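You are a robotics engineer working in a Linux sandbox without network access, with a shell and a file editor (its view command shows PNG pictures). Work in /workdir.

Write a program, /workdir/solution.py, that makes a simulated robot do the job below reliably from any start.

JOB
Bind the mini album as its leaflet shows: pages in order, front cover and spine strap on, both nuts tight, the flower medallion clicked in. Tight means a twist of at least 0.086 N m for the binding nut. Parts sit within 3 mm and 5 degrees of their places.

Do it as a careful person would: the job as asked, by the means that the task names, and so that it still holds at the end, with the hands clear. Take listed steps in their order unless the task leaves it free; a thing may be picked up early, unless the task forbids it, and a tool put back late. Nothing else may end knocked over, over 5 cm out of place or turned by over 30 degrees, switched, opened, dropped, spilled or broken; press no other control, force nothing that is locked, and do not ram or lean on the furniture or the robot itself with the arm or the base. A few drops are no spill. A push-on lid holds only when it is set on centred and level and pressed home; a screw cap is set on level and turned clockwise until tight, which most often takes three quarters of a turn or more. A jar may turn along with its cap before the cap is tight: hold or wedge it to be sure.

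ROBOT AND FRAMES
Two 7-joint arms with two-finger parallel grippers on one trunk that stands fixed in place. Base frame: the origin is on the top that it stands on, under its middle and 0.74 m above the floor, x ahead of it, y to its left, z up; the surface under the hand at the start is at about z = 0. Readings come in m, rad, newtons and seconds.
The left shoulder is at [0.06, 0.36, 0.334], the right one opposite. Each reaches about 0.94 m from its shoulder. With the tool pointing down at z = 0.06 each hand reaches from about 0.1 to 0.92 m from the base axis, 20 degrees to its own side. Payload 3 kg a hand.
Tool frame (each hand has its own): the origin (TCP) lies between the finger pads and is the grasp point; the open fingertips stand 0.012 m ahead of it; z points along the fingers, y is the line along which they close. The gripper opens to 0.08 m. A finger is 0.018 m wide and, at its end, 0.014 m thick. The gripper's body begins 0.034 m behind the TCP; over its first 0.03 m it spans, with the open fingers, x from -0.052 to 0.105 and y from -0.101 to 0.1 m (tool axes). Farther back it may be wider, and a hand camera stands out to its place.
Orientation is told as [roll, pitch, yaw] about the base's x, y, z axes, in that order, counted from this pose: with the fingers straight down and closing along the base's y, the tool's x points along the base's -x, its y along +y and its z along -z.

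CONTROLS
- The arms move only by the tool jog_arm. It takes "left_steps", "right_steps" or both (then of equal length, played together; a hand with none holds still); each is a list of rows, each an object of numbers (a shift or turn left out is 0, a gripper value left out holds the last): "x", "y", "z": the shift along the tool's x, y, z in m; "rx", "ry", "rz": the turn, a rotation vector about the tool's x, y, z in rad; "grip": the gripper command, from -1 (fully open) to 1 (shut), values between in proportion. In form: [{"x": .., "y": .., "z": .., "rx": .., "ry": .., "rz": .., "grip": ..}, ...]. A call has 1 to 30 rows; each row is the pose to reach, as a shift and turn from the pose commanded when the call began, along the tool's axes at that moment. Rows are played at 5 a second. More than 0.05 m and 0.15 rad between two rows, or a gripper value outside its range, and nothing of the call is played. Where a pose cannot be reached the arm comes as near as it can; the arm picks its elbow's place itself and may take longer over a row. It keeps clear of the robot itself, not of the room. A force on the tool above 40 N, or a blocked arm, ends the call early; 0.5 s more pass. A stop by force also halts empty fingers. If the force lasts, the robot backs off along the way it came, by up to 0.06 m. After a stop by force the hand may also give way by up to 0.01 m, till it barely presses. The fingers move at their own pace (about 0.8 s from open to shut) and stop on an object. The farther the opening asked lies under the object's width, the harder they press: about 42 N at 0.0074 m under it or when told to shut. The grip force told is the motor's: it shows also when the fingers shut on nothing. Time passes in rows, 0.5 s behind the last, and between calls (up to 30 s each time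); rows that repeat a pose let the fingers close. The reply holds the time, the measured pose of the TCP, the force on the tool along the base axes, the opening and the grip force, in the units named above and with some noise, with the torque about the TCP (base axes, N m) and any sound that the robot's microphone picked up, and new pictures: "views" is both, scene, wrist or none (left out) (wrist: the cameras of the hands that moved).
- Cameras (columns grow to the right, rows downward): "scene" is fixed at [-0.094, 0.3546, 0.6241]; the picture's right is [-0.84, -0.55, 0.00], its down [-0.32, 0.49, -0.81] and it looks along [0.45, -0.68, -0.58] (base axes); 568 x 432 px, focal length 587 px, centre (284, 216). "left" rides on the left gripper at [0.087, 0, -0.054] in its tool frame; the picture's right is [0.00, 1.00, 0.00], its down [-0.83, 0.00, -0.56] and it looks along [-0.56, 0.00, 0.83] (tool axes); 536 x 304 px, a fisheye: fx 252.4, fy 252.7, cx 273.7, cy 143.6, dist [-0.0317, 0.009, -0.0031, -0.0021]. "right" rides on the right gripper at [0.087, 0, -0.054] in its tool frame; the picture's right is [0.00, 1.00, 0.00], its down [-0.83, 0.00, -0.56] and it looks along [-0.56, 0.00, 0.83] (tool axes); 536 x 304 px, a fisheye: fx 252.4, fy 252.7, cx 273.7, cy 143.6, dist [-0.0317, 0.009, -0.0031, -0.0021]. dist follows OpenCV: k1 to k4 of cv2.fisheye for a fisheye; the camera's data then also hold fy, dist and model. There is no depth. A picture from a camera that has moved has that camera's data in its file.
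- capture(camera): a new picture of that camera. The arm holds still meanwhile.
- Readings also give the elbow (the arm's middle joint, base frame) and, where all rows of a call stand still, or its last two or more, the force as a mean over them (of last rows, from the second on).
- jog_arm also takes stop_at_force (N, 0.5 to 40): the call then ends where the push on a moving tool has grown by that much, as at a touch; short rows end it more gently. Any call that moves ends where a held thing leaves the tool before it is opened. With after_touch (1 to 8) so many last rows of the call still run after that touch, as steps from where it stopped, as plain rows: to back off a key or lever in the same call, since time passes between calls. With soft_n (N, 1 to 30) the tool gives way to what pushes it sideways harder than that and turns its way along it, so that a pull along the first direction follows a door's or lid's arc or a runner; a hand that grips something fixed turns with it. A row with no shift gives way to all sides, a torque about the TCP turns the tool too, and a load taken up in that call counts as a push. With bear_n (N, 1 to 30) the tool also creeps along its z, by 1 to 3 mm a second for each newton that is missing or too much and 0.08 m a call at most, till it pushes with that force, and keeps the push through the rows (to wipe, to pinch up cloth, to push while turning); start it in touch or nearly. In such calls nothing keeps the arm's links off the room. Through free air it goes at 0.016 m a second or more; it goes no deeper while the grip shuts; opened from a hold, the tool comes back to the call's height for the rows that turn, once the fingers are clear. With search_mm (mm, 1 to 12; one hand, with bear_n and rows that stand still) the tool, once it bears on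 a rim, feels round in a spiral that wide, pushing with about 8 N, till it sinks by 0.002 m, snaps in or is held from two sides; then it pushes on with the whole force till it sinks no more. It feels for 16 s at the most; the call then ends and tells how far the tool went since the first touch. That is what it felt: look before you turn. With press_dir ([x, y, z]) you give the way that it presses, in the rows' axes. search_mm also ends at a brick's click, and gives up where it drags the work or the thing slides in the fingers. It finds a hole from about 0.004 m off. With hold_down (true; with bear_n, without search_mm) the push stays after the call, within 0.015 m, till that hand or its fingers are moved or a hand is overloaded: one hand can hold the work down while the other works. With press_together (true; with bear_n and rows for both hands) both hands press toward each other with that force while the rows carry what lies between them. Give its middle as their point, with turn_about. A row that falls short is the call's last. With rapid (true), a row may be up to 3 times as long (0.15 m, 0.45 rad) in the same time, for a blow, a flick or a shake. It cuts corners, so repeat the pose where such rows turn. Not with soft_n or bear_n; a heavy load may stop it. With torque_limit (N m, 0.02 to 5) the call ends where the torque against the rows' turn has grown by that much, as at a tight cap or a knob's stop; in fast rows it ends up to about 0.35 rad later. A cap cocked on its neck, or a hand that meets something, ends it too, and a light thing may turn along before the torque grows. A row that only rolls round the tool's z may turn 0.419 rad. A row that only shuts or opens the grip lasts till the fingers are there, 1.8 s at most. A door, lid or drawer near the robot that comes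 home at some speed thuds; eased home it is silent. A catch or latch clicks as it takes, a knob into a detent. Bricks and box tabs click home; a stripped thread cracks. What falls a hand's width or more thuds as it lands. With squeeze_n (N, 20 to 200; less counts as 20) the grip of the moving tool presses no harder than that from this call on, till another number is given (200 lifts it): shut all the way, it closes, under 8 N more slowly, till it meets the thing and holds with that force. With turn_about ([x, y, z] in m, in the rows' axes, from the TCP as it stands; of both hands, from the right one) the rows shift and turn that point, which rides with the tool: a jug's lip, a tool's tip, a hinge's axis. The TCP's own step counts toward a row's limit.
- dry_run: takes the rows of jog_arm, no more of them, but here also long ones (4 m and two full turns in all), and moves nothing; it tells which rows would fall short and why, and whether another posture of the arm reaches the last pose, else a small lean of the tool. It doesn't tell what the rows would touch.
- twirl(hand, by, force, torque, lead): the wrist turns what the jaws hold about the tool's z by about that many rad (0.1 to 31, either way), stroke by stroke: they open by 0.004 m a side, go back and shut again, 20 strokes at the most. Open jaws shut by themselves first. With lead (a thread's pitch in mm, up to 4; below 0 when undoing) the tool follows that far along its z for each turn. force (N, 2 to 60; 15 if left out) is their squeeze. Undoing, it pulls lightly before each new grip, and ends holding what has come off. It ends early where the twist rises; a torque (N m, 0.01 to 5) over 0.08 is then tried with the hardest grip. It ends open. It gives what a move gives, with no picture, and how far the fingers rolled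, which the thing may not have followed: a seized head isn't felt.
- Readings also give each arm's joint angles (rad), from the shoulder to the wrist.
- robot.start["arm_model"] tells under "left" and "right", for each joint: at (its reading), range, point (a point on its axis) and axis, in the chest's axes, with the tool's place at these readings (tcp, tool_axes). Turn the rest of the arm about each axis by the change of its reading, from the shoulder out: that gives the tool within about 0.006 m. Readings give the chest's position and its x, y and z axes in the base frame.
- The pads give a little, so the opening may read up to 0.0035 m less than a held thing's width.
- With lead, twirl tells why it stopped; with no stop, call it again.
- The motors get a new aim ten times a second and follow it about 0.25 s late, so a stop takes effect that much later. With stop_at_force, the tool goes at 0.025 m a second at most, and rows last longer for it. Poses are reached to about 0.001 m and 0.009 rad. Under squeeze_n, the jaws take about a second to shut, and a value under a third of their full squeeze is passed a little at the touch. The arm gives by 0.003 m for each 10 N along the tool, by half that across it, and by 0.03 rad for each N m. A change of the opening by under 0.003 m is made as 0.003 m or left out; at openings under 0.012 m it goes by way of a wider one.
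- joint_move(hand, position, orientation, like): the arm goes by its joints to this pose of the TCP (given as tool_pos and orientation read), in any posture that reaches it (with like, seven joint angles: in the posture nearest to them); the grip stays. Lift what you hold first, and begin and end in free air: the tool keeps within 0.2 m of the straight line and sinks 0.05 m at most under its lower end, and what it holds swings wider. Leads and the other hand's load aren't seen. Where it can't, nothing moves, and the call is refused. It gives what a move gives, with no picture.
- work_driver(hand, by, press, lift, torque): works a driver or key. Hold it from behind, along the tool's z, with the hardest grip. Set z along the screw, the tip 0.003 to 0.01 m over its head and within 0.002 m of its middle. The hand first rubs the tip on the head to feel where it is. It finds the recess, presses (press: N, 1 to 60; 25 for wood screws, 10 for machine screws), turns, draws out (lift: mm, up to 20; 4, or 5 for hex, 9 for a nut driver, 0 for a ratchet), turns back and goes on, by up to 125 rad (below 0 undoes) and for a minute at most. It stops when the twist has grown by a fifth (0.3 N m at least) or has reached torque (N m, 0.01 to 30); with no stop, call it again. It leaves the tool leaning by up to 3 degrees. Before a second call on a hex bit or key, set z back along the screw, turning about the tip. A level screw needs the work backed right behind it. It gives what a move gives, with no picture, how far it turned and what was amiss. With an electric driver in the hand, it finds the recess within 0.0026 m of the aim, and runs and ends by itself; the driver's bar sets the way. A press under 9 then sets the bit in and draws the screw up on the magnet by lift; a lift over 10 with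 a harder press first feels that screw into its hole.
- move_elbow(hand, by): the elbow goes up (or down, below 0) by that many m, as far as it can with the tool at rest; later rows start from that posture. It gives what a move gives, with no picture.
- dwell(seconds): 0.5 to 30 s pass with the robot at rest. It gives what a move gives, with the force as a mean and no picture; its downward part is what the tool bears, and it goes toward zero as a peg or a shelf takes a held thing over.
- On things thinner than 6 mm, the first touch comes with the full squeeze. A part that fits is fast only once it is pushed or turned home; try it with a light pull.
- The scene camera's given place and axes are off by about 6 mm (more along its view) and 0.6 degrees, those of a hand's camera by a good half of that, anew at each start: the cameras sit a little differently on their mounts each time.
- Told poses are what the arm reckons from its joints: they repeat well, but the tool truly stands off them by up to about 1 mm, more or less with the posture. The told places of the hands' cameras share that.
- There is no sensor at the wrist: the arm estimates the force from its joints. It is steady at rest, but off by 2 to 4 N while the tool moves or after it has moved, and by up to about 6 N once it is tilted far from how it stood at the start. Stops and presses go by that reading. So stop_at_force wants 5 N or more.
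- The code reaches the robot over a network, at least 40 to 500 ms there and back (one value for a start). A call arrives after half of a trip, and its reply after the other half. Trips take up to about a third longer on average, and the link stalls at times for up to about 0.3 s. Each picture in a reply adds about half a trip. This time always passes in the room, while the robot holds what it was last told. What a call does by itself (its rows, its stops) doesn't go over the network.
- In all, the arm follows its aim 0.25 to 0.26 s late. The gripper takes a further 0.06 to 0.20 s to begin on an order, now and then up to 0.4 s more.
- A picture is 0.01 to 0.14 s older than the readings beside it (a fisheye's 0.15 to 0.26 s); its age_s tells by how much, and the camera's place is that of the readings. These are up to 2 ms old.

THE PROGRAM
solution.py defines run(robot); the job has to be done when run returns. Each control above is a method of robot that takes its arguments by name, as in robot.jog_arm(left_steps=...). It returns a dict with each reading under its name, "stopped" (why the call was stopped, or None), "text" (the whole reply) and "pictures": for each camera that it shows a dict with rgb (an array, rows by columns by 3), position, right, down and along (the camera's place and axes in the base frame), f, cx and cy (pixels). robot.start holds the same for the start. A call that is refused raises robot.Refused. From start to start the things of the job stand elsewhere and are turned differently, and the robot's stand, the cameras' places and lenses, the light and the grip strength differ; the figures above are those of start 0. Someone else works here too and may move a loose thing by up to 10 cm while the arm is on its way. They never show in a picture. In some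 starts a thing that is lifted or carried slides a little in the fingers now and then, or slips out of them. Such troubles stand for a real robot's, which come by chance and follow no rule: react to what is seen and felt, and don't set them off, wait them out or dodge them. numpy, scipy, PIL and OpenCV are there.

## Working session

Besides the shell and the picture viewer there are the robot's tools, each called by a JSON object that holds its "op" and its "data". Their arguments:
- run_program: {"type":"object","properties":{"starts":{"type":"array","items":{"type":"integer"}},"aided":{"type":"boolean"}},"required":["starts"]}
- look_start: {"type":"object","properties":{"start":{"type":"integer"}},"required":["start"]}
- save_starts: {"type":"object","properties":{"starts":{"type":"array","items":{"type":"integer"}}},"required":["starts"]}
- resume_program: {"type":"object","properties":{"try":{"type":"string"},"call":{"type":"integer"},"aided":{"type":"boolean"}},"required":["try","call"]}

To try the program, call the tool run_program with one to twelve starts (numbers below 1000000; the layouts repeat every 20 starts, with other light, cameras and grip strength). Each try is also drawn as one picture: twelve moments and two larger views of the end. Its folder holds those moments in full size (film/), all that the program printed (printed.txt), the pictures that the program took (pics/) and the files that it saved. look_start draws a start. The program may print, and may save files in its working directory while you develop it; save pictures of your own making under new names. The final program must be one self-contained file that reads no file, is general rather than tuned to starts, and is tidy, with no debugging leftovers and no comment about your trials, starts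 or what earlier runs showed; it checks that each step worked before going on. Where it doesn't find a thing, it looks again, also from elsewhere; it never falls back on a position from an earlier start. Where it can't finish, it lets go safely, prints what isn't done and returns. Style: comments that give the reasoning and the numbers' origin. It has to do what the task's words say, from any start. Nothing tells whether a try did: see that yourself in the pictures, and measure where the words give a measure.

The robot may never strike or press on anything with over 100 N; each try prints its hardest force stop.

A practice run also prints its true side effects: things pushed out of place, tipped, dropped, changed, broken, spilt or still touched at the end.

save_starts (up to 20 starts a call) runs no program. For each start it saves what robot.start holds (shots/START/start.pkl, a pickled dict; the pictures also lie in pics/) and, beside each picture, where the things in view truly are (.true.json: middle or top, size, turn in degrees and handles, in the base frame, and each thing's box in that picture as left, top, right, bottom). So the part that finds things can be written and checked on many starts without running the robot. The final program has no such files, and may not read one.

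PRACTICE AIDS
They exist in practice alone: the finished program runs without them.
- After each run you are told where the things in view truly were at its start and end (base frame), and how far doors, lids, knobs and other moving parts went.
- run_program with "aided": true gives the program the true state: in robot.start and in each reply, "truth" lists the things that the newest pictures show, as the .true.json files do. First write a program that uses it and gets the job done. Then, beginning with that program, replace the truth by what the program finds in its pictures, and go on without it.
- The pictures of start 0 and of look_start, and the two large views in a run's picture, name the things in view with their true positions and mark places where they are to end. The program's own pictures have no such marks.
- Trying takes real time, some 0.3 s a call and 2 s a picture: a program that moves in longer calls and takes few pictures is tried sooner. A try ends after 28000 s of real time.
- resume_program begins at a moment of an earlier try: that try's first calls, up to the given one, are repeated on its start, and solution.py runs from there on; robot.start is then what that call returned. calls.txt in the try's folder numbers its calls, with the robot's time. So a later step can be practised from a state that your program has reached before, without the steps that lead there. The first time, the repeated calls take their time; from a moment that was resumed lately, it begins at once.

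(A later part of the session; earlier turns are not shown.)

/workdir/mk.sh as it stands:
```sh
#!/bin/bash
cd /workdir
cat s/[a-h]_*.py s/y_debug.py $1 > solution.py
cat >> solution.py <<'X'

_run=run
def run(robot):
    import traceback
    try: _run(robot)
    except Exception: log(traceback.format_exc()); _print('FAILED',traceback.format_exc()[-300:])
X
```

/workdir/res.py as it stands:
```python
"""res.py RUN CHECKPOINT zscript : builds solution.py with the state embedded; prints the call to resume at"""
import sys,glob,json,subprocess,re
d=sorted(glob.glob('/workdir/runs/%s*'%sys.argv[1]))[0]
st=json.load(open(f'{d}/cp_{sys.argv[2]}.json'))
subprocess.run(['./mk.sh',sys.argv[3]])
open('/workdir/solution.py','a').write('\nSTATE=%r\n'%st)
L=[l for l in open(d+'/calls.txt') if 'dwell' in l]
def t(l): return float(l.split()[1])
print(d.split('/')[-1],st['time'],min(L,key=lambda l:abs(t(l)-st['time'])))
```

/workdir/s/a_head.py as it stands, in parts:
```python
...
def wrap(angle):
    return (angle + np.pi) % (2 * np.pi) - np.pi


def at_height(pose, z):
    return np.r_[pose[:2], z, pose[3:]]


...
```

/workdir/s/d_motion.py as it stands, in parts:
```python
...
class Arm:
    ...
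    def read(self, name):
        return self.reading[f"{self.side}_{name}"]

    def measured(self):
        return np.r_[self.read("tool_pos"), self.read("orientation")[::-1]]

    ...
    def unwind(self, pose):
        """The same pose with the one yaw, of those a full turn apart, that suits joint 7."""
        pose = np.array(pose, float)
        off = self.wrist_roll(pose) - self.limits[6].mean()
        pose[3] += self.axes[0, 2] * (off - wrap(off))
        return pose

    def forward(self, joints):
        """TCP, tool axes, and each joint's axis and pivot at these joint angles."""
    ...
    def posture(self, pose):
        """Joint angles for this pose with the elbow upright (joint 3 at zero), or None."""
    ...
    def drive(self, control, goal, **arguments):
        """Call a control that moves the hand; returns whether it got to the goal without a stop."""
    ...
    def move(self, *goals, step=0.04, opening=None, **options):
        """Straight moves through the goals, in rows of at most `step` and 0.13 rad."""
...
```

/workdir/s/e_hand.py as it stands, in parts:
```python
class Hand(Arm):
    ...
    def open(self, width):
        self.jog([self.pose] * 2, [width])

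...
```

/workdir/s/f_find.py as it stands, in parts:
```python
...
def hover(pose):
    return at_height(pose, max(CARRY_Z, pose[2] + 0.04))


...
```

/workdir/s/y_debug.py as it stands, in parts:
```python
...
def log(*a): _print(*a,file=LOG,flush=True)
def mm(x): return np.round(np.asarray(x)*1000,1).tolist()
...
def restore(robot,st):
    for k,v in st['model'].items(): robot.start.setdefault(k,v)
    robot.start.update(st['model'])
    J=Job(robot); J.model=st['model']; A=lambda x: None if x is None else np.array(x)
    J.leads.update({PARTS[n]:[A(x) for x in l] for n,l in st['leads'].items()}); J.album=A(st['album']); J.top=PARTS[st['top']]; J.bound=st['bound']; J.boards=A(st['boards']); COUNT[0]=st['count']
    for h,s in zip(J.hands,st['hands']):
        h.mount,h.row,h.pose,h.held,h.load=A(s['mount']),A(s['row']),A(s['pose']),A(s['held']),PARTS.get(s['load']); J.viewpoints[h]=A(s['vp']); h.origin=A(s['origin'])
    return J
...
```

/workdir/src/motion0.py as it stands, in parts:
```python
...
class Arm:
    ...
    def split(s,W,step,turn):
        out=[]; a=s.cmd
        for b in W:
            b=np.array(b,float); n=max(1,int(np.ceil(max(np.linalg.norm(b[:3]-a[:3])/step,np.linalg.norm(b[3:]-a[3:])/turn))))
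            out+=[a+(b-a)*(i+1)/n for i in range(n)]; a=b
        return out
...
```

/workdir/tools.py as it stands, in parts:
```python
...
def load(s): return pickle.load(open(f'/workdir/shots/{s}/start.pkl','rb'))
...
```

```bash
cd /workdir && grep -n joint_move runs/040_start19/calls.txt | cut -c1-260 | sed -n 10,16p; cat s/z_4.py | head -50; ls runs/040_start19/pics | head -3; cat runs/040_start19/pics/000_scene.json 2>/dev/null | head -40
```

```text
325:325 426.6 s joint_move
328:328 430.9 s joint_move
395:395 499.7 s joint_move
398:398 503.8 s joint_move
510:510 685.2 s joint_move
525:525 703.3 s joint_move
528:528 707.7 s joint_move

def upright(h,pose):
    pose=h.unwind(pose); roll = h.wrist_roll(pose)
    joints = np.array([roll + h.axes[0, 2] * pose[3], 0.3, 0, 2.0, 0, 1.0, roll])
    wanted, free = frame(pose)[:3, :3] @ TOOL_AXES, [0, 1, 3, 4, 5, 6]
    for _ in range(25):
        tcp, tool, axes, pivots = h.forward(joints)
        miss = np.r_[pose[:3] - tcp, Rotation.from_matrix(wanted @ tool.T).as_rotvec()]
        if np.linalg.norm(miss) < 0.2 * MM: break
        jacobian = np.c_[np.cross(axes, tcp - pivots), axes].T[:, free]
        step = np.linalg.solve(jacobian.T @ jacobian + 1e-4 * np.eye(6), jacobian.T @ miss)
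        joints[free] += step * min(1, 0.5 / np.abs(step).max())
    return joints
def run(robot):
    J=Job(robot); R,L=J.right,J.left
    def st(h,tag): log(tag,'t%.1f'%h.reading['time'],h.side,mm(h.measured()),'q',h.read('joint angles'),'E',h.read('elbow'),'up',np.round(upright(h,h.pose),2).tolist(),[l for l in h.reading['text'].split('\n') if not l.startswith(('left','right','chest','time'))])
    def jm(h,pose):
        pose=h.unwind(np.array(pose,float))
        try:
            h.reading=robot.joint_move(hand=h.side,position=pose[:3].tolist(),orientation=[pose[5],pose[4],float(wrap(pose[3]))],like=upright(h,pose).tolist())
            h.pose=pose; st(h,'JM')
        except robot.Refused as e: log('REFUSED',mm(pose),e)
    def el(h,by=0.3):
        try: h.reading=robot.move_elbow(hand=h.side,by=by); st(h,'EL')
        except robot.Refused as e: log('REFUSED el',e)
    for h in J.hands: h.park(); st(h,'park')
    el(R); jm(R,R.pose); jm(L,L.pose)
    jm(R,[.168,.124,.17,-.344,0,0])
    R.move(at_height(R.pose,.07)); st(R,'down')
    R.travel(np.array([.156,-.062,.065,.17,0,0])); st(R,'album')
    el(R)
    R.travel(np.array([.22,-.09,.05,.3,0,0])); st(R,'album2')
    el(R)
    R.move(at_height(R.pose,.17)); st(R,'up')
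    jm(R,[.4,-.36,.5,0,0,0])
    R.travel(np.array([.168,.124,.07,-.344,0,0])); st(R,'jogged')
    el(R); el(R)
    R.move(at_height(R.pose,.17)); st(R,'up')
    jm(R,R.pose)
    jm(R,[.4,-.36,.5,0,0,0])
    jm(L,[.22,-.12,.19,-2.7,.2,0])
    for i in range(2):
        L.travel(np.array([.35,0,.18,0,.15,0])); st(L,'v2')
        L.travel(np.array([.22,-.12,.19,-2.7,.2,0])); st(L,'v7')
    el(L)
    L.travel(np.array([.16,-.08,.065,.17,0,0])); st(L,'album')
    el(L); el(L)
    L.move(at_height(L.pose,.17)); jm(L,[.4,.36,.5,0,0,0])
000_left.json
000_left.png
000_right.json
{"position": [-0.0336, -0.1073, 0.9585], "right": [0.216, -0.9764, 0.0], "down": [-0.9468, -0.2095, -0.2442], "along": [0.2385, 0.0528, -0.9697], "f": 518.0, "cx": 284.0, "cy": 216.0, "age_s": 0.041}
```

```bash
cd /workdir && cat > s/z_5.py <<'EOF'

def run(robot):
    for k,v in STATE['model'].items(): robot.start.setdefault(k,v)
    r=robot.dwell(seconds=0.5)
    log(r['text'])
    J=restore(robot,STATE); R,L=J.right,J.left
    for h in J.hands: h.reading=r; h.pose=h.unwind(h.measured())
    log(np.round(R.forward(np.array(R.read('joint angles')))[3],3))
    robot.capture(camera='scene'); robot.capture(camera='right')
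    # look at the right arm with the left camera
    for pose in ([.45,.25,.5,-1.57,-0.6,0],[.45,.25,.5,-1.57,-1.1,0],[.45,.25,.5,-2.2,-1.1,0]):
        pose=np.array(pose,float)
        log(L.move(pose),L.reading['text'][-300:]); robot.dwell(seconds=.5); robot.capture(camera='left')
EOF
python res.py 040_start19 strap s/z_5.py
```

```text
040_start19 445.7 344 445.7 s dwell
```

{"op": "resume_program", "data": {"try": "040_start19", "call": 510, "aided": true}}

```text
start 19: the program ran to its end; ended at 696 s after 12 calls; force stops 0; side effects: none; picture: runs/041_start19/film.png
truly, at the start (base frame, m): album back cover middle [0.159, -0.081, 0.012], turned -80.0 degrees; album page middle [0.313, -0.33, 0.017], turned -94.0 degrees; album page middle [0.339, 0.021, 0.017], turned -94.0 degrees; album page middle [0.32, -0.242, 0.017], turned -94.0 degrees; album page middle [0.333, -0.066, 0.017], turned -94.0 degrees; album front cover middle [0.326, -0.154, 0.018], turned -94.0 degrees; spine strap middle [0.17, 0.124, 0.021], turned -110.0 degrees; binding nut middle [0.123, -0.171, 0.014], turned 86.0 degrees; binding nut middle [0.119, -0.221, 0.014], turned 86.0 degrees; flower medallion middle [0.153, 0.077, 0.02], turned -110.0 degrees; album leaflet middle [0.515, -0.095, 0.133], turned -89.0 degrees; brush glue middle [0.345, 0.22, 0.068], turned -90.0 degrees; page board middle [0.326, -0.154, 0.008], turned -94.0 degrees; inked core middle [0.28, 0.22, 0.02], turned -90.0 degrees; navy card back middle [0.352, 0.29, 0.019], turned -90.0 degrees; right layer board middle [0.275, 0.255, 0.022], turned -90.0 degrees
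truly, at the end (base frame, m): album back cover middle [0.152, -0.072, 0.012], turned -95.0 degrees; album page middle [0.152, -0.073, 0.004], turned -95.0 degrees; album page middle [0.152, -0.073, 0.007], turned -95.0 degrees; album page middle [0.152, -0.073, 0.009], turned -95.0 degrees; album page middle [0.152, -0.073, 0.012], turned -95.0 degrees; album front cover middle [0.152, -0.073, 0.014], turned -95.0 degrees; spine strap middle [0.153, -0.052, 0.02], turned -95.0 degrees; binding nut middle [0.185, -0.054, 0.024], turned -76.0 degrees; binding nut middle [0.119, -0.221, 0.014], turned 86.0 degrees; flower medallion middle [0.153, 0.077, 0.02], turned -110.0 degrees; page board middle [0.326, -0.154, 0.008], turned -94.0 degrees; album leaflet middle [0.515, -0.095, 0.133], turned -89.0 degrees; nut board middle [0.121, -0.196, 0.004], turned -94.0 degrees; trim board middle [0.161, 0.099, 0.008], turned -110.0 degrees; brush glue middle [0.345, 0.22, 0.068], turned -90.0 degrees; inked core middle [0.28, 0.22, 0.02], turned -90.0 degrees
```

```bash
cd /workdir && cat runs/041_start19/log.txt | cut -c1-400; ls runs/041_start19/pics/*.png | tail; python - <<'EOF'
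import glob,cv2,numpy as np
fs=sorted(glob.glob('runs/041_start19/pics/*.png'))[-5:]
ims=[cv2.resize(cv2.imread(f),(640,420)) for f in fs]
while len(ims)<6: ims.append(ims[0]*0)
cv2.imwrite('/tmp/m.png',np.vstack([np.hstack(ims[i:i+2]) for i in (0,2,4)]))
EOF
```

```text
time: 686.3
left_tool_pos: [0.4003, 0.3602, 0.5001]
left_orientation: [-0.002, -0.002, -0.002]
left_contact_force: [1.3, -1.8, -0.6]
left_mean force: [1.45, -1.86, -0.6]
left_moment: [0.16, 0.27, 0.04]
left_opening: 0.0302
left_finger_force: 0.1
left_joint angles: [0.0, -0.677, -0.002, 2.267, 0.002, 1.55, -0.002]
left_elbow: [-0.074, 0.3601, 0.6321]
right_tool_pos: [0.3139, -0.0991, 0.2628]
right_orientation: [-0.005, -0.016, -0.45]
right_contact_force: [-1.8, 1.2, -0.2]
right_mean force: [-1.71, 1.24, -0.25]
right_moment: [-0.05, -0.12, -0.01]
right_opening: 0.0239
right_finger_force: 0.2
right_joint angles: [1.166, -0.508, -0.372, 2.738, -0.25, 0.897, 1.445]
right_elbow: [0.0543, -0.4511, 0.648]
the right forearm leant on something, up to 15 N
chest position: [-0.0001, 0.0, 0.3341]
chest axes: [[1.0, 0.0, -0.0002], [0.0, 1.0, -0.0003], [0.0002, 0.0003, 1.0]]
stops so far: 1
[[ 0.06  -0.36   0.334]
 [ 0.06  -0.36   0.334]
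 [-0.001 -0.501  0.61 ]
 [ 0.053 -0.451  0.648]
 [ 0.263 -0.171  0.47 ]
 [ 0.263 -0.171  0.47 ]
 [ 0.313 -0.098  0.363]]
  JOG True  [450.0, 250.0, 500.0, -1570.0, -600.0, 0.0] [450.2, 249.9, 500.6, -1568.0, -597.0, -3.0] [-0.2, -2.0, -0.3] ['the right forearm leant on something, up to 24 N']
True 25, 0.897, 1.447]
right_elbow: [0.0543, -0.4511, 0.648]
left joints allow a turn about the tool's z of: [3.142, -3.84]
the right forearm leant on something, up to 24 N
chest position: [-0.0001, 0.0, 0.3341]
chest axes: [[1.0, -0.0001, 0.0], [0.0001, 1.0, -0.0003], [0.0, 0.0003, 1.0]]
stops so far: 1
  JOG True  [450.0, 250.0, 500.0, -1570.0, -1100.0, 0.0] [449.9, 250.0, 500.5, -1574.0, -1103.0, 3.0] [-0.1, -3.0, -0.2] ['the right forearm leant on something, up to 24 N']
True 38, -0.25, 0.897, 1.447]
right_elbow: [0.0543, -0.4511, 0.648]
left joints allow a turn about the tool's z of: [2.967, -3.84]
the right forearm leant on something, up to 24 N
chest position: [-0.0001, 0.0, 0.3341]
chest axes: [[1.0, 0.0, 0.0], [0.0, 1.0, -0.0003], [0.0, 0.0003, 1.0]]
stops so far: 1
  JOG True  [450.0, 250.0, 500.0, -2200.0, -1100.0, 0.0] [449.7, 250.1, 500.8, -2201.0, -1098.0, 7.0] [1.1, -3.3, 0.2] ['the right forearm leant on something, up to 24 N']
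True 5, 0.897, 1.447]
right_elbow: [0.0543, -0.4511, 0.648]
left joints allow a turn about the tool's z of: [2.618, -4.189]
the right forearm leant on something, up to 24 N
chest position: [-0.0001, 0.0, 0.3341]
chest axes: [[1.0, -0.0001, 0.0], [0.0001, 1.0, -0.0002], [0.0, 0.0002, 1.0]]
stops so far: 1
runs/041_start19/pics/556_scene.png
runs/041_start19/pics/557_right.png
runs/041_start19/pics/560_left.png
runs/041_start19/pics/563_left.png
runs/041_start19/pics/566_left.png
```

View /tmp/m.png

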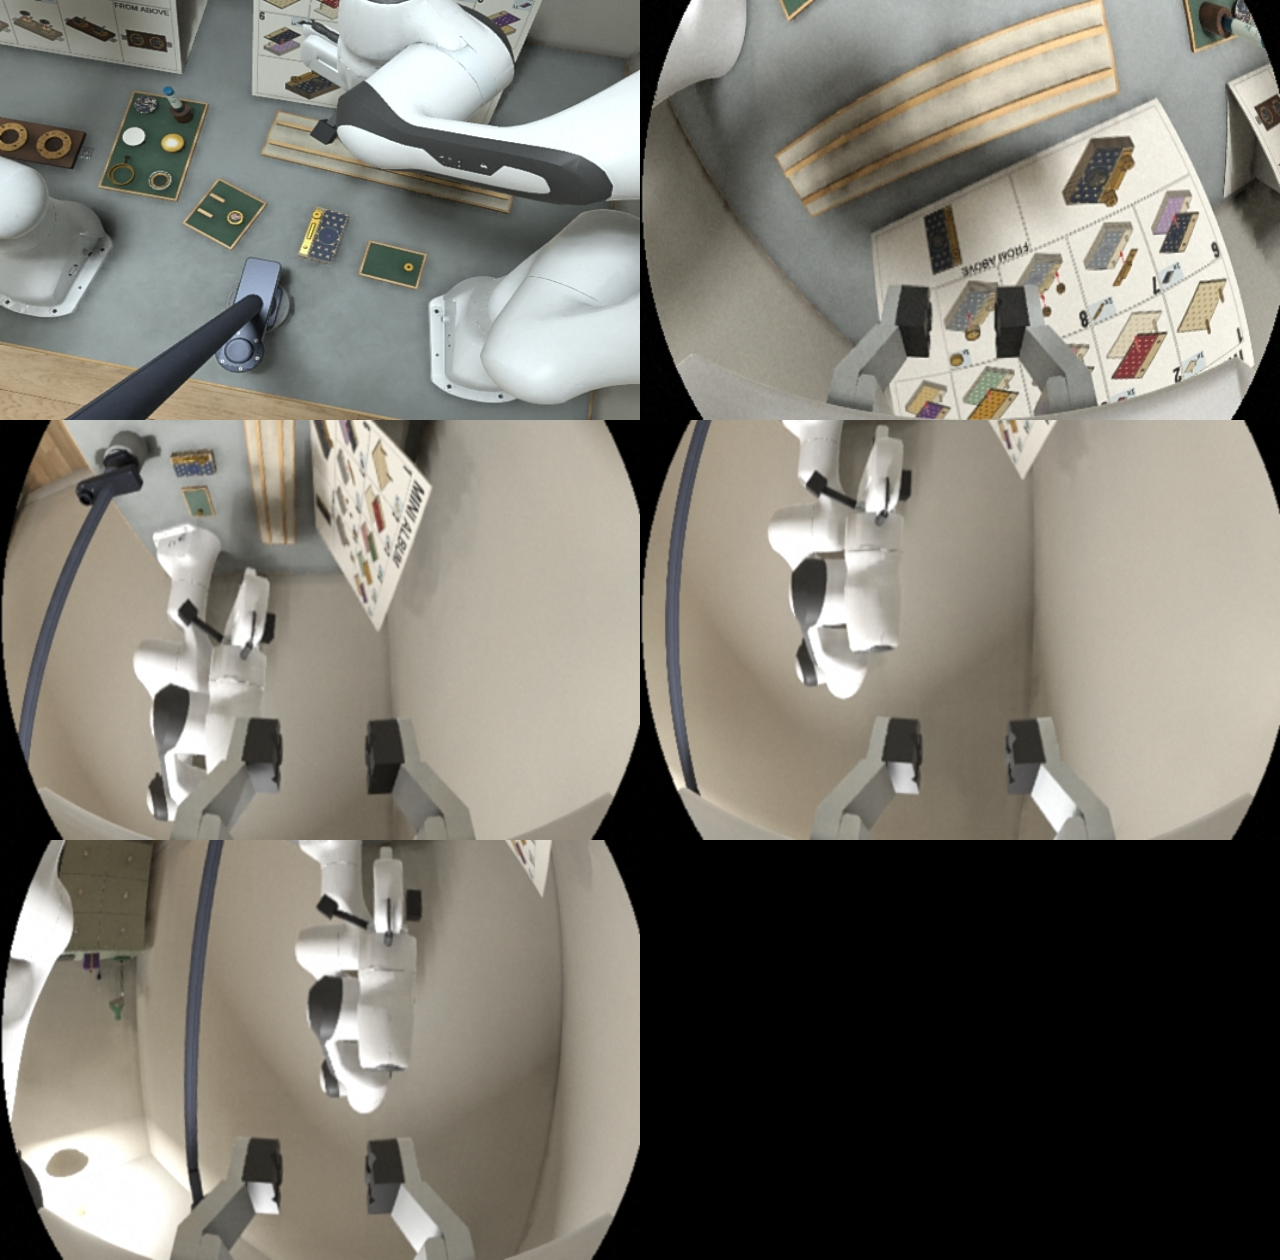

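```bash
cd /workdir && sed -n 503,511p runs/040_start19/calls.txt | cut -c1-200; cat > s/z_5.py <<'EOF'

def run(robot):
    for k,v in STATE['model'].items(): robot.start.setdefault(k,v)
    r=robot.dwell(seconds=0.5)
    J=restore(robot,STATE); R,L=J.right,J.left
    for h in J.hands: h.reading=r; h.pose=h.unwind(h.measured())
    def st(h,tag): log(tag,'t%.1f'%h.reading['time'],h.side,mm(h.measured()),'q',h.read('joint angles'),'E',h.read('elbow'),'up',np.round(h.posture(h.pose),2).tolist(),[l for l in h.reading['text'].split('\n') if not l.startswith(('left','right','chest','time'))])
    def jm(h,pose):
        pose=h.unwind(np.array(pose,float))
        try:
            h.drive(robot.joint_move,pose,hand=h.side,position=pose[:3].tolist(),orientation=wrap(pose[:2:-1]).tolist(),like=h.posture(pose).tolist()); st(h,'JM')
        except Trouble as e: log('REFUSED',mm(pose),e)
    st(R,'start'); p=R.pose.copy()
    for z in (.095,.125,.155):
        R.move(at_height(p,z)); st(R,'rise')
    R.move(at_height(p,.065)); st(R,'down')
    jm(R,at_height(p,.075))
    jm(R,at_height(p,.155))
    jm(R,at_height(p,.075))
    R.move(at_height(p,.155)); st(R,'rise')
    jm(R,at_height(p,.09))
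    jm(R,[.34,-.25,.11,0,0,0])
    jm(R,[.4,-.36,.5,0,0,0])
    jm(R,[.34,-.25,.11,0,0,0])
    R.move(at_height(p,.09)); st(R,'glide')
    R.move(np.array([.34,-.25,.11,0,0,0])); st(R,'glide')
    jm(R,[.4,-.36,.5,0,0,0])
EOF
python res.py 040_start19 strap s/z_5.py
```

```text
503 676.2 s jog_arm
504 677.2 s dwell
505 677.3 s capture
506 679.2 s jog_arm
507 680.8 s jog_arm
508 681.9 s jog_arm
509 683.4 s jog_arm
510 685.2 s joint_move
511 686.1 s jog_arm
040_start19 445.7 344 445.7 s dwell
```

{"op": "resume_program", "data": {"try": "040_start19", "call": 508, "aided": true}}

```text
start 19: the program ran to its end; ended at 709 s after 16 calls; force stops 0; side effects: none; picture: runs/042_start19/film.png
truly, at the start (base frame, m): album back cover middle [0.159, -0.081, 0.012], turned -80.0 degrees; album page middle [0.313, -0.33, 0.017], turned -94.0 degrees; album page middle [0.339, 0.021, 0.017], turned -94.0 degrees; album page middle [0.32, -0.242, 0.017], turned -94.0 degrees; album page middle [0.333, -0.066, 0.017], turned -94.0 degrees; album front cover middle [0.326, -0.154, 0.018], turned -94.0 degrees; spine strap middle [0.17, 0.124, 0.021], turned -110.0 degrees; binding nut middle [0.123, -0.171, 0.014], turned 86.0 degrees; binding nut middle [0.119, -0.221, 0.014], turned 86.0 degrees; flower medallion middle [0.153, 0.077, 0.02], turned -110.0 degrees; album leaflet middle [0.515, -0.095, 0.133], turned -89.0 degrees; brush glue middle [0.345, 0.22, 0.068], turned -90.0 degrees; page board middle [0.326, -0.154, 0.008], turned -94.0 degrees; inked core middle [0.28, 0.22, 0.02], turned -90.0 degrees; navy card back middle [0.352, 0.29, 0.019], turned -90.0 degrees; right layer board middle [0.275, 0.255, 0.022], turned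 -90.0 degrees
truly, at the end (base frame, m): album back cover middle [0.152, -0.072, 0.012], turned -95.0 degrees; album page middle [0.152, -0.073, 0.004], turned -95.0 degrees; album page middle [0.152, -0.073, 0.007], turned -95.0 degrees; album page middle [0.152, -0.073, 0.009], turned -95.0 degrees; album page middle [0.152, -0.073, 0.012], turned -95.0 degrees; album front cover middle [0.152, -0.073, 0.014], turned -95.0 degrees; spine strap middle [0.153, -0.052, 0.02], turned -95.0 degrees; binding nut middle [0.185, -0.054, 0.024], turned -76.0 degrees; binding nut middle [0.119, -0.221, 0.014], turned 86.0 degrees; flower medallion middle [0.153, 0.077, 0.02], turned -110.0 degrees; charm leaflet middle [0.534, 0.46, 0.133], turned -90.0 degrees; brush glue middle [0.345, 0.22, 0.068], turned -90.0 degrees
```

```bash
cd /workdir && cat runs/042*/log.txt | cut -c1-330
```

```text
start t682.9 right [187.2, -55.7, 65.0, -583.0, 1.0, -2.0] q [1.67, 0.099, -0.415, 2.915, 0.293, 0.143, 1.55] E [0.0823, -0.2511, 0.641] up [1.18, 0.09, 0.0, 2.92, 0.01, 0.13, 1.75] []
rise t683.9 right [186.4, -55.7, 95.1, -581.0, 2.0, -2.0] q [1.717, -0.058, -0.576, 2.939, -0.122, 0.255, 1.841] E [0.0971, -0.303, 0.654] up [1.17, -0.05, 0.0, 2.94, 0.0, 0.25, 1.75] []
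rise t684.9 right [186.8, -55.5, 125.2, -581.0, 2.0, -2.0] q [1.703, -0.208, -0.616, 2.937, -0.312, 0.393, 1.97] E [0.1071, -0.3529, 0.657] up [1.17, -0.18, 0.0, 2.95, 0.0, 0.37, 1.75] []
rise t685.8 right [186.6, -55.7, 155.5, -583.0, 2.0, -2.0] q [1.648, -0.339, -0.565, 2.93, -0.356, 0.529, 2.002] E [0.107, -0.3958, 0.6549] up [1.17, -0.3, 0.0, 2.94, 0.0, 0.5, 1.75] []
down t687.2 right [186.7, -55.2, 65.1, -583.0, 2.0, -2.0] q [1.784, 0.105, -0.506, 2.911, 0.361, 0.15, 1.503] E [0.0771, -0.2491, 0.6409] up [1.18, 0.09, 0.0, 2.92, 0.01, 0.13, 1.75] []
  SWING right [187.2, -55.7, 75.0, -583.0, 1.0, -2.0] q3 -0.035
JM t689.0 right [186.9, -55.4, 75.0, -583.0, -2.0, -2.0] q [1.211, 0.04, -0.035, 2.929, 0.0, 0.173, 1.761] E [0.096, -0.2721, 0.646] up [1.18, 0.05, 0.0, 2.93, 0.01, 0.17, 1.75] []
  SWING right [187.2, -55.7, 155.0, -583.0, 1.0, -2.0] q3 -0.021
JM t690.2 right [187.1, -56.4, 154.8, -583.0, 0.0, 0.0] q [1.192, -0.297, -0.021, 2.943, -0.014, 0.496, 1.768] E [0.0561, -0.3729, 0.6601] up [1.17, -0.3, 0.0, 2.94, 0.0, 0.5, 1.75] []
  SWING right [187.2, -55.7, 75.0, -583.0, 1.0, -2.0] q3 -0.003
JM t691.5 right [186.8, -55.9, 75.0, -583.0, -2.0, -2.0] q [1.178, 0.04, -0.003, 2.93, -0.005, 0.173, 1.765] E [0.0973, -0.2721, 0.646] up [1.18, 0.05, 0.0, 2.93, 0.01, 0.17, 1.75] []
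rise t692.7 right [186.7, -55.5, 154.8, -583.0, -2.0, 0.0] q [1.166, -0.297, 0.012, 2.943, 0.005, 0.497, 1.756] E [0.0537, -0.3721, 0.6599] up [1.17, -0.3, 0.0, 2.94, 0.0, 0.5, 1.75] []
  SWING right [187.2, -55.7, 90.0, -583.0, 1.0, -2.0] q3 0.028
JM t693.9 right [187.2, -56.0, 90.3, -583.0, -2.0, -2.0] q [1.147, -0.03, 0.028, 2.939, -0.002, 0.234, 1.759] E [0.0881, -0.292, 0.6518] up [1.18, -0.02, 0.0, 2.94, 0.01, 0.23, 1.75] []
  SWING right [340.0, -250.0, 110.0, 0.0, 0.0, 0.0] q3 0.037
JM t696.5 right [340.4, -250.2, 109.9, -2.0, 2.0, 0.0] q [0.344, -0.188, 0.037, 3.032, 0.024, 0.3, 0.358] E [0.0791, -0.3498, 0.6601] up [0.37, -0.19, 0.0, 3.03, -0.0, 0.3, 0.37] []
  SWING right [400.0, -360.0, 500.0, -0.0, 0.0, 0.0] q3 -0.003
JM t698.9 right [399.8, -360.0, 500.3, 0.0, -2.0, 4.0] q [0.003, -0.679, -0.003, 2.267, 0.002, 1.55, 0.0] E [-0.0739, -0.3611, 0.6319] up [0.0, -0.68, 0.0, 2.27, 0.0, 1.55, 0.0] []
  SWING right [340.0, -250.0, 110.0, 0.0, 0.0, 0.0] q3 0.072
JM t701.3 right [340.4, -250.2, 109.5, 0.0, 0.0, 2.0] q [0.318, -0.187, 0.072, 3.033, 0.052, 0.293, 0.337] E [0.0789, -0.348, 0.6601] up [0.37, -0.19, 0.0, 3.03, -0.0, 0.3, 0.37] []
glide t704.1 right [187.5, -55.4, 90.2, -582.0, -4.0, -2.0] q [-0.22, -0.18, 1.573, 2.902, 0.642, 0.298, 1.312] E [0.0227, -0.267, 0.6449] up [1.18, -0.02, 0.0, 2.94, 0.01, 0.23, 1.75] []
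glide t706.2 right [340.1, -250.2, 110.2, 2.0, -2.0, 2.0] q [-0.244, -0.237, 0.782, 3.012, 0.52, 0.339, 0.026] E [0.0571, -0.2989, 0.655] up [0.37, -0.19, 0.0, 3.03, -0.0, 0.3, 0.37] []
  SWING right [400.0, -360.0, 500.0, -0.0, 0.0, 0.0] q3 0.0
JM t708.6 right [399.8, -360.6, 500.6, 0.0, -4.0, 0.0] q [-0.002, -0.681, 0.0, 2.269, 0.0, 1.548, -0.003] E [-0.075, -0.36, 0.6321] up [0.0, -0.68, 0.0, 2.27, 0.0, 1.55, 0.0] []
```

```bash
cd /workdir
sed -n 148,157p runs/040_start19/log.txt | cut -c1-220; sed -n 356,373p runs/040_start19/log.txt | cut -c1-260; cat dev.py | head -40; cat s/b_view.py
```

```text
  SWING right [400.0, -360.1, 500.0, 0.0, 0.0, 0.0] q3 -0.002
  SWING left [154.5, -60.6, 190.5, 167.0, 0.0, 0.0] q3 0.061
  v055 t433 left [154.8, -60.1, 70.5, 166.0, 0.0, -3.0] q3 0.06 open 0.0211 F [-0.7, -2.4, -0.3] Mz 0.05 g 0.1
sight spine strap [167.9, -58.4, 17.3, 161.9, 0.0, 0.0]
  v056 t437 left [146.0, -11.5, 70.4, 166.0, 0.0, -3.0] q3 0.07 open 0.0211 F [0.4, -3.2, -0.9] Mz -0.02 g 0.1
sight spine strap [153.5, -60.4, 17.3, 154.6, 0.0, -0.0]
triangulate [169.0, -58.3, 17.6, 156.0, 38.3, -0.0] 0.6
close_in spine strap ('left', [0.0, 0.0], [167.7, -58.7, 17.4, 160.0, 0.0, -0.0], ('T', [155.0, -61.0, 20.0], 175, 0, [16.0, 25.0]))
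PRINT A step did not work out: the spine strap lies beside its place
  v057 t440 left [177.7, -81.1, 65.2, 0.0, 0.0, 0.0] q3 0.08 open 0.0211 F [-0.4, -1.7, 0.8] Mz 0.0 g 0.2
triangulate [120.9, -49.6, 33.6, -1402.3, 0.0, 0.0] 0.9230769230769231
close_in binding nut ('left', [1309.0, 0.0], [120.9, -49.6, 33.6, -1402.3, 0.0, 0.0], ('T', [121.0, -50.0, 28.0], -3072, 0, [22.0, 34.0]))
  v134 t882 left [131.5, -71.7, 64.9, 3049.0, 1.0, -2.0] q3 0.58 open 0.0302 F [0.8, -1.1, -0.1] Mz 0.08 g 0.0
see_album [150.1, -73.8, -90.5] share 0.75 ('T', [151.0, -74.0, 12.0], -105, 0, [0.0, 24.0])
  v135 t892 left [120.1, -50.2, 31.9, 2552.0, -1.0, 7.0] q3 0.54 open 0.0151 F [-0.5, 1.2, 13.0] Mz -0.07 g 30.8
see_swing -0.01 T -0.01 [(152.0, 0.023), (137.0, 0.028)]
  v136 t897 left [119.6, -50.0, 33.9, 2541.0, 0.0, 3.0] q3 0.55 open 0.015 F [-0.5, 3.7, 20.3] Mz -0.06 g 30.8
see_swing -0.03 T -0.01 [(151.0, 0.023), (79.0, 0.028)]
  v137 t902 left [120.2, -50.4, 33.6, 2519.0, 3.0, 5.0] q3 0.55 open 0.015 F [-0.3, 4.9, 20.3] Mz -0.12 g 30.8
see_swing -0.02 T -0.03 [(152.0, 0.023), (21.0, 0.028)]
  v138 t907 left [120.2, -50.2, 33.5, 2531.0, 0.0, 3.0] q3 0.55 open 0.0148 F [-1.3, 3.6, 20.1] Mz 0.03 g 31.2
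see_swing -0.03 T -0.03 [(152.0, 0.023), (322.0, 0.028)]
  v139 t912 left [120.3, -50.1, 33.4, 2522.0, 2.0, 3.0] q3 0.55 open 0.015 F [2.2, 4.2, 17.0] Mz 0.05 g 31.1
see_swing -0.01 T -0.03 [(152.0, 0.023), (263.0, 0.028)]
  v140 t917 left [120.0, -50.2, 33.3, 2539.0, 0.0, 0.0] q3 0.55 open 0.0148 F [0.2, 2.5, 17.0] Mz 0.13 g 31.4
see_swing -0.01 T -0.03 [(152.0, 0.023), (203.0, 0.027)]
  JOG False row 9 (left hand): the force on the tool passed its limit a [119.5, -50.2, 27.9, -3744.7, -2.0, 6.0] [120.2, -50.4, 33.3, -2754.0, 2.0, 2.0] [-0.2, -1.2, 1.8] []
PRINT A step did not work out: the fingers lost the nut
from tools import *
import os,re
for f in sorted(glob.glob('/workdir/s/[a-g]_*.py')): exec(open(f).read())
RUNS=sorted(glob.glob('/workdir/runs/015_*')+glob.glob('/workdir/runs/02[01]_*'))
NAMES=['green','purple','navy','yellow','red']
def TT(d):
    T=json.load(open(d+'/T.json')); o={}
    P=sorted(T['album page']+T['album front cover'],key=lambda t:-t['centre'][1])
    def f(t,z): return frame([t['centre'][0],t['centre'][1],z,np.radians(t['yaw']+90)])
    for n,t in zip(NAMES,P): o[n]=[f(t,.019 if n=='navy' else .0184)]
    o['back']=[f(T['album back cover'][0],.0027)]
    o['nut']=[f(t,.020) for t in T.get('binding nut',[])]
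    o['strap']=[f(T['spine strap'][0],.018)]
    o['medallion']=[f(t,t['centre'][2]+.007) for t in T['flower medallion'][:1]]
    return o
def views(d,pat='.*'):
    for f in sorted(glob.glob(d+'/*.pkl')):
        n=os.path.basename(f)[:-4]
        if re.fullmatch(pat,n): yield n,pk(d,n)
def rgb8(sh): return np.clip(np.exp(sh)-12,0,255).astype(np.uint8)

def V(p,m=np.zeros(6)): return View(p['pic'],p.get('meas',p.get('cmd')),m)
np.set_printoptions(precision=2,suppress=True,linewidth=170)
def PV(d,n):
    p=pk(d,n); return V(p,p['mount'])
def run_dir(n,s=''): return sorted(glob.glob('/workdir/runs/%03d_*%s'%(n,s)))[0]

# ------------------------------------------------------------------------------------ pictures

CAMERA = np.array([-0.087, 0, 0.054])  # its place on the hand, from the robot's data sheet


class View:
    """A picture of a hand camera (fisheye), with the geometry to measure in it."""

    def __init__(self, picture, hand_pose, mount):
        # The camera's place follows from the hand's reading, so that seeing and moving share
        # their errors.
        self.hand = frame(hand_pose)
        self.told = Rotation.from_matrix(np.array([picture["right"], picture["down"], picture["along"]]).T)
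        self.focal = np.array([picture["f"], picture["fy"]])
        self.centre = np.array([picture["cx"], picture["cy"]])
        self.distortion = np.r_[picture["dist"][::-1], 1]
        self.remount(mount)
        # On a logarithmic scale a shadow only adds a constant; the 12 keeps the grain of dark
        # pixels small. The grey top fills most of any picture and gives the colour cast.
        shades = np.log(picture["rgb"].astype(np.float32) + 12)
        tints = (shades - shades.mean(2, keepdims=True))[(picture["rgb"].min(2) > 40)
                                                         & (picture["rgb"].max(2) < 240)][::7]
        cast = np.zeros(3, np.float32)
        for radius in (0.25, 0.15, 0.1, 0.06, 0.06):
            near = np.linalg.norm(tints - cast, axis=1) < radius
            cast = np.median(tints[near], axis=0) if near.any() else cast
        self.shades = shades - cast

    def remount(self, mount):
        """Correct the camera's nominal pose by a shift on the hand and a turn about its own axes."""
        self.place = apply(self.hand, CAMERA + mount[:3])
        self.axes = (self.told * Rotation.from_rotvec(mount[3:])).as_matrix()

    def project(self, points):
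        local = (points - self.place) @ self.axes
        sideways = np.hypot(local[..., 0], local[..., 1]) + 1e-12
        angle = np.arctan2(sideways, local[..., 2])
        scale = angle * np.polyval(self.distortion, np.minimum(angle, 1.3) ** 2) / sideways
        return local[..., :2] * scale[..., None] * self.focal + self.centre

    def sample(self, points):
        """Log colours at a two-dimensional array of points, and which of them are in view."""
        pixels = self.project(points).astype(np.float32)
        height, width = self.shades.shape[:2]
        seen = (pixels > 1).all(-1) & (pixels[..., 0] < width - 2) & (pixels[..., 1] < height - 2)
        seen &= np.linalg.norm((pixels - self.centre) / self.focal, axis=-1) < 0.98  # image circle
        return cv2.remap(self.shades, pixels, None, cv2.INTER_CUBIC, borderMode=cv2.BORDER_REPLICATE), seen
```

```bash
cd /workdir && python - <<'EOF'
import pickle,cv2,numpy as np
ims=[]
for n in (55,56,108,109,111,112):
    d=pickle.load(open('runs/040_start19/v%03d.pkl'%n,'rb')); im=d['pic']['rgb'][...,::-1].copy(); im=cv2.resize(im,None,fx=1.4,fy=1.4,interpolation=cv2.INTER_CUBIC); cv2.putText(im,str(n),(10,30),0,1,(0,255,0),2); ims.append(im)
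cv2.imwrite('/tmp/m.png',np.vstack([np.hstack(ims[i:i+2]) for i in (0,2,4)]))
EOF
```

```text
(no output)
```

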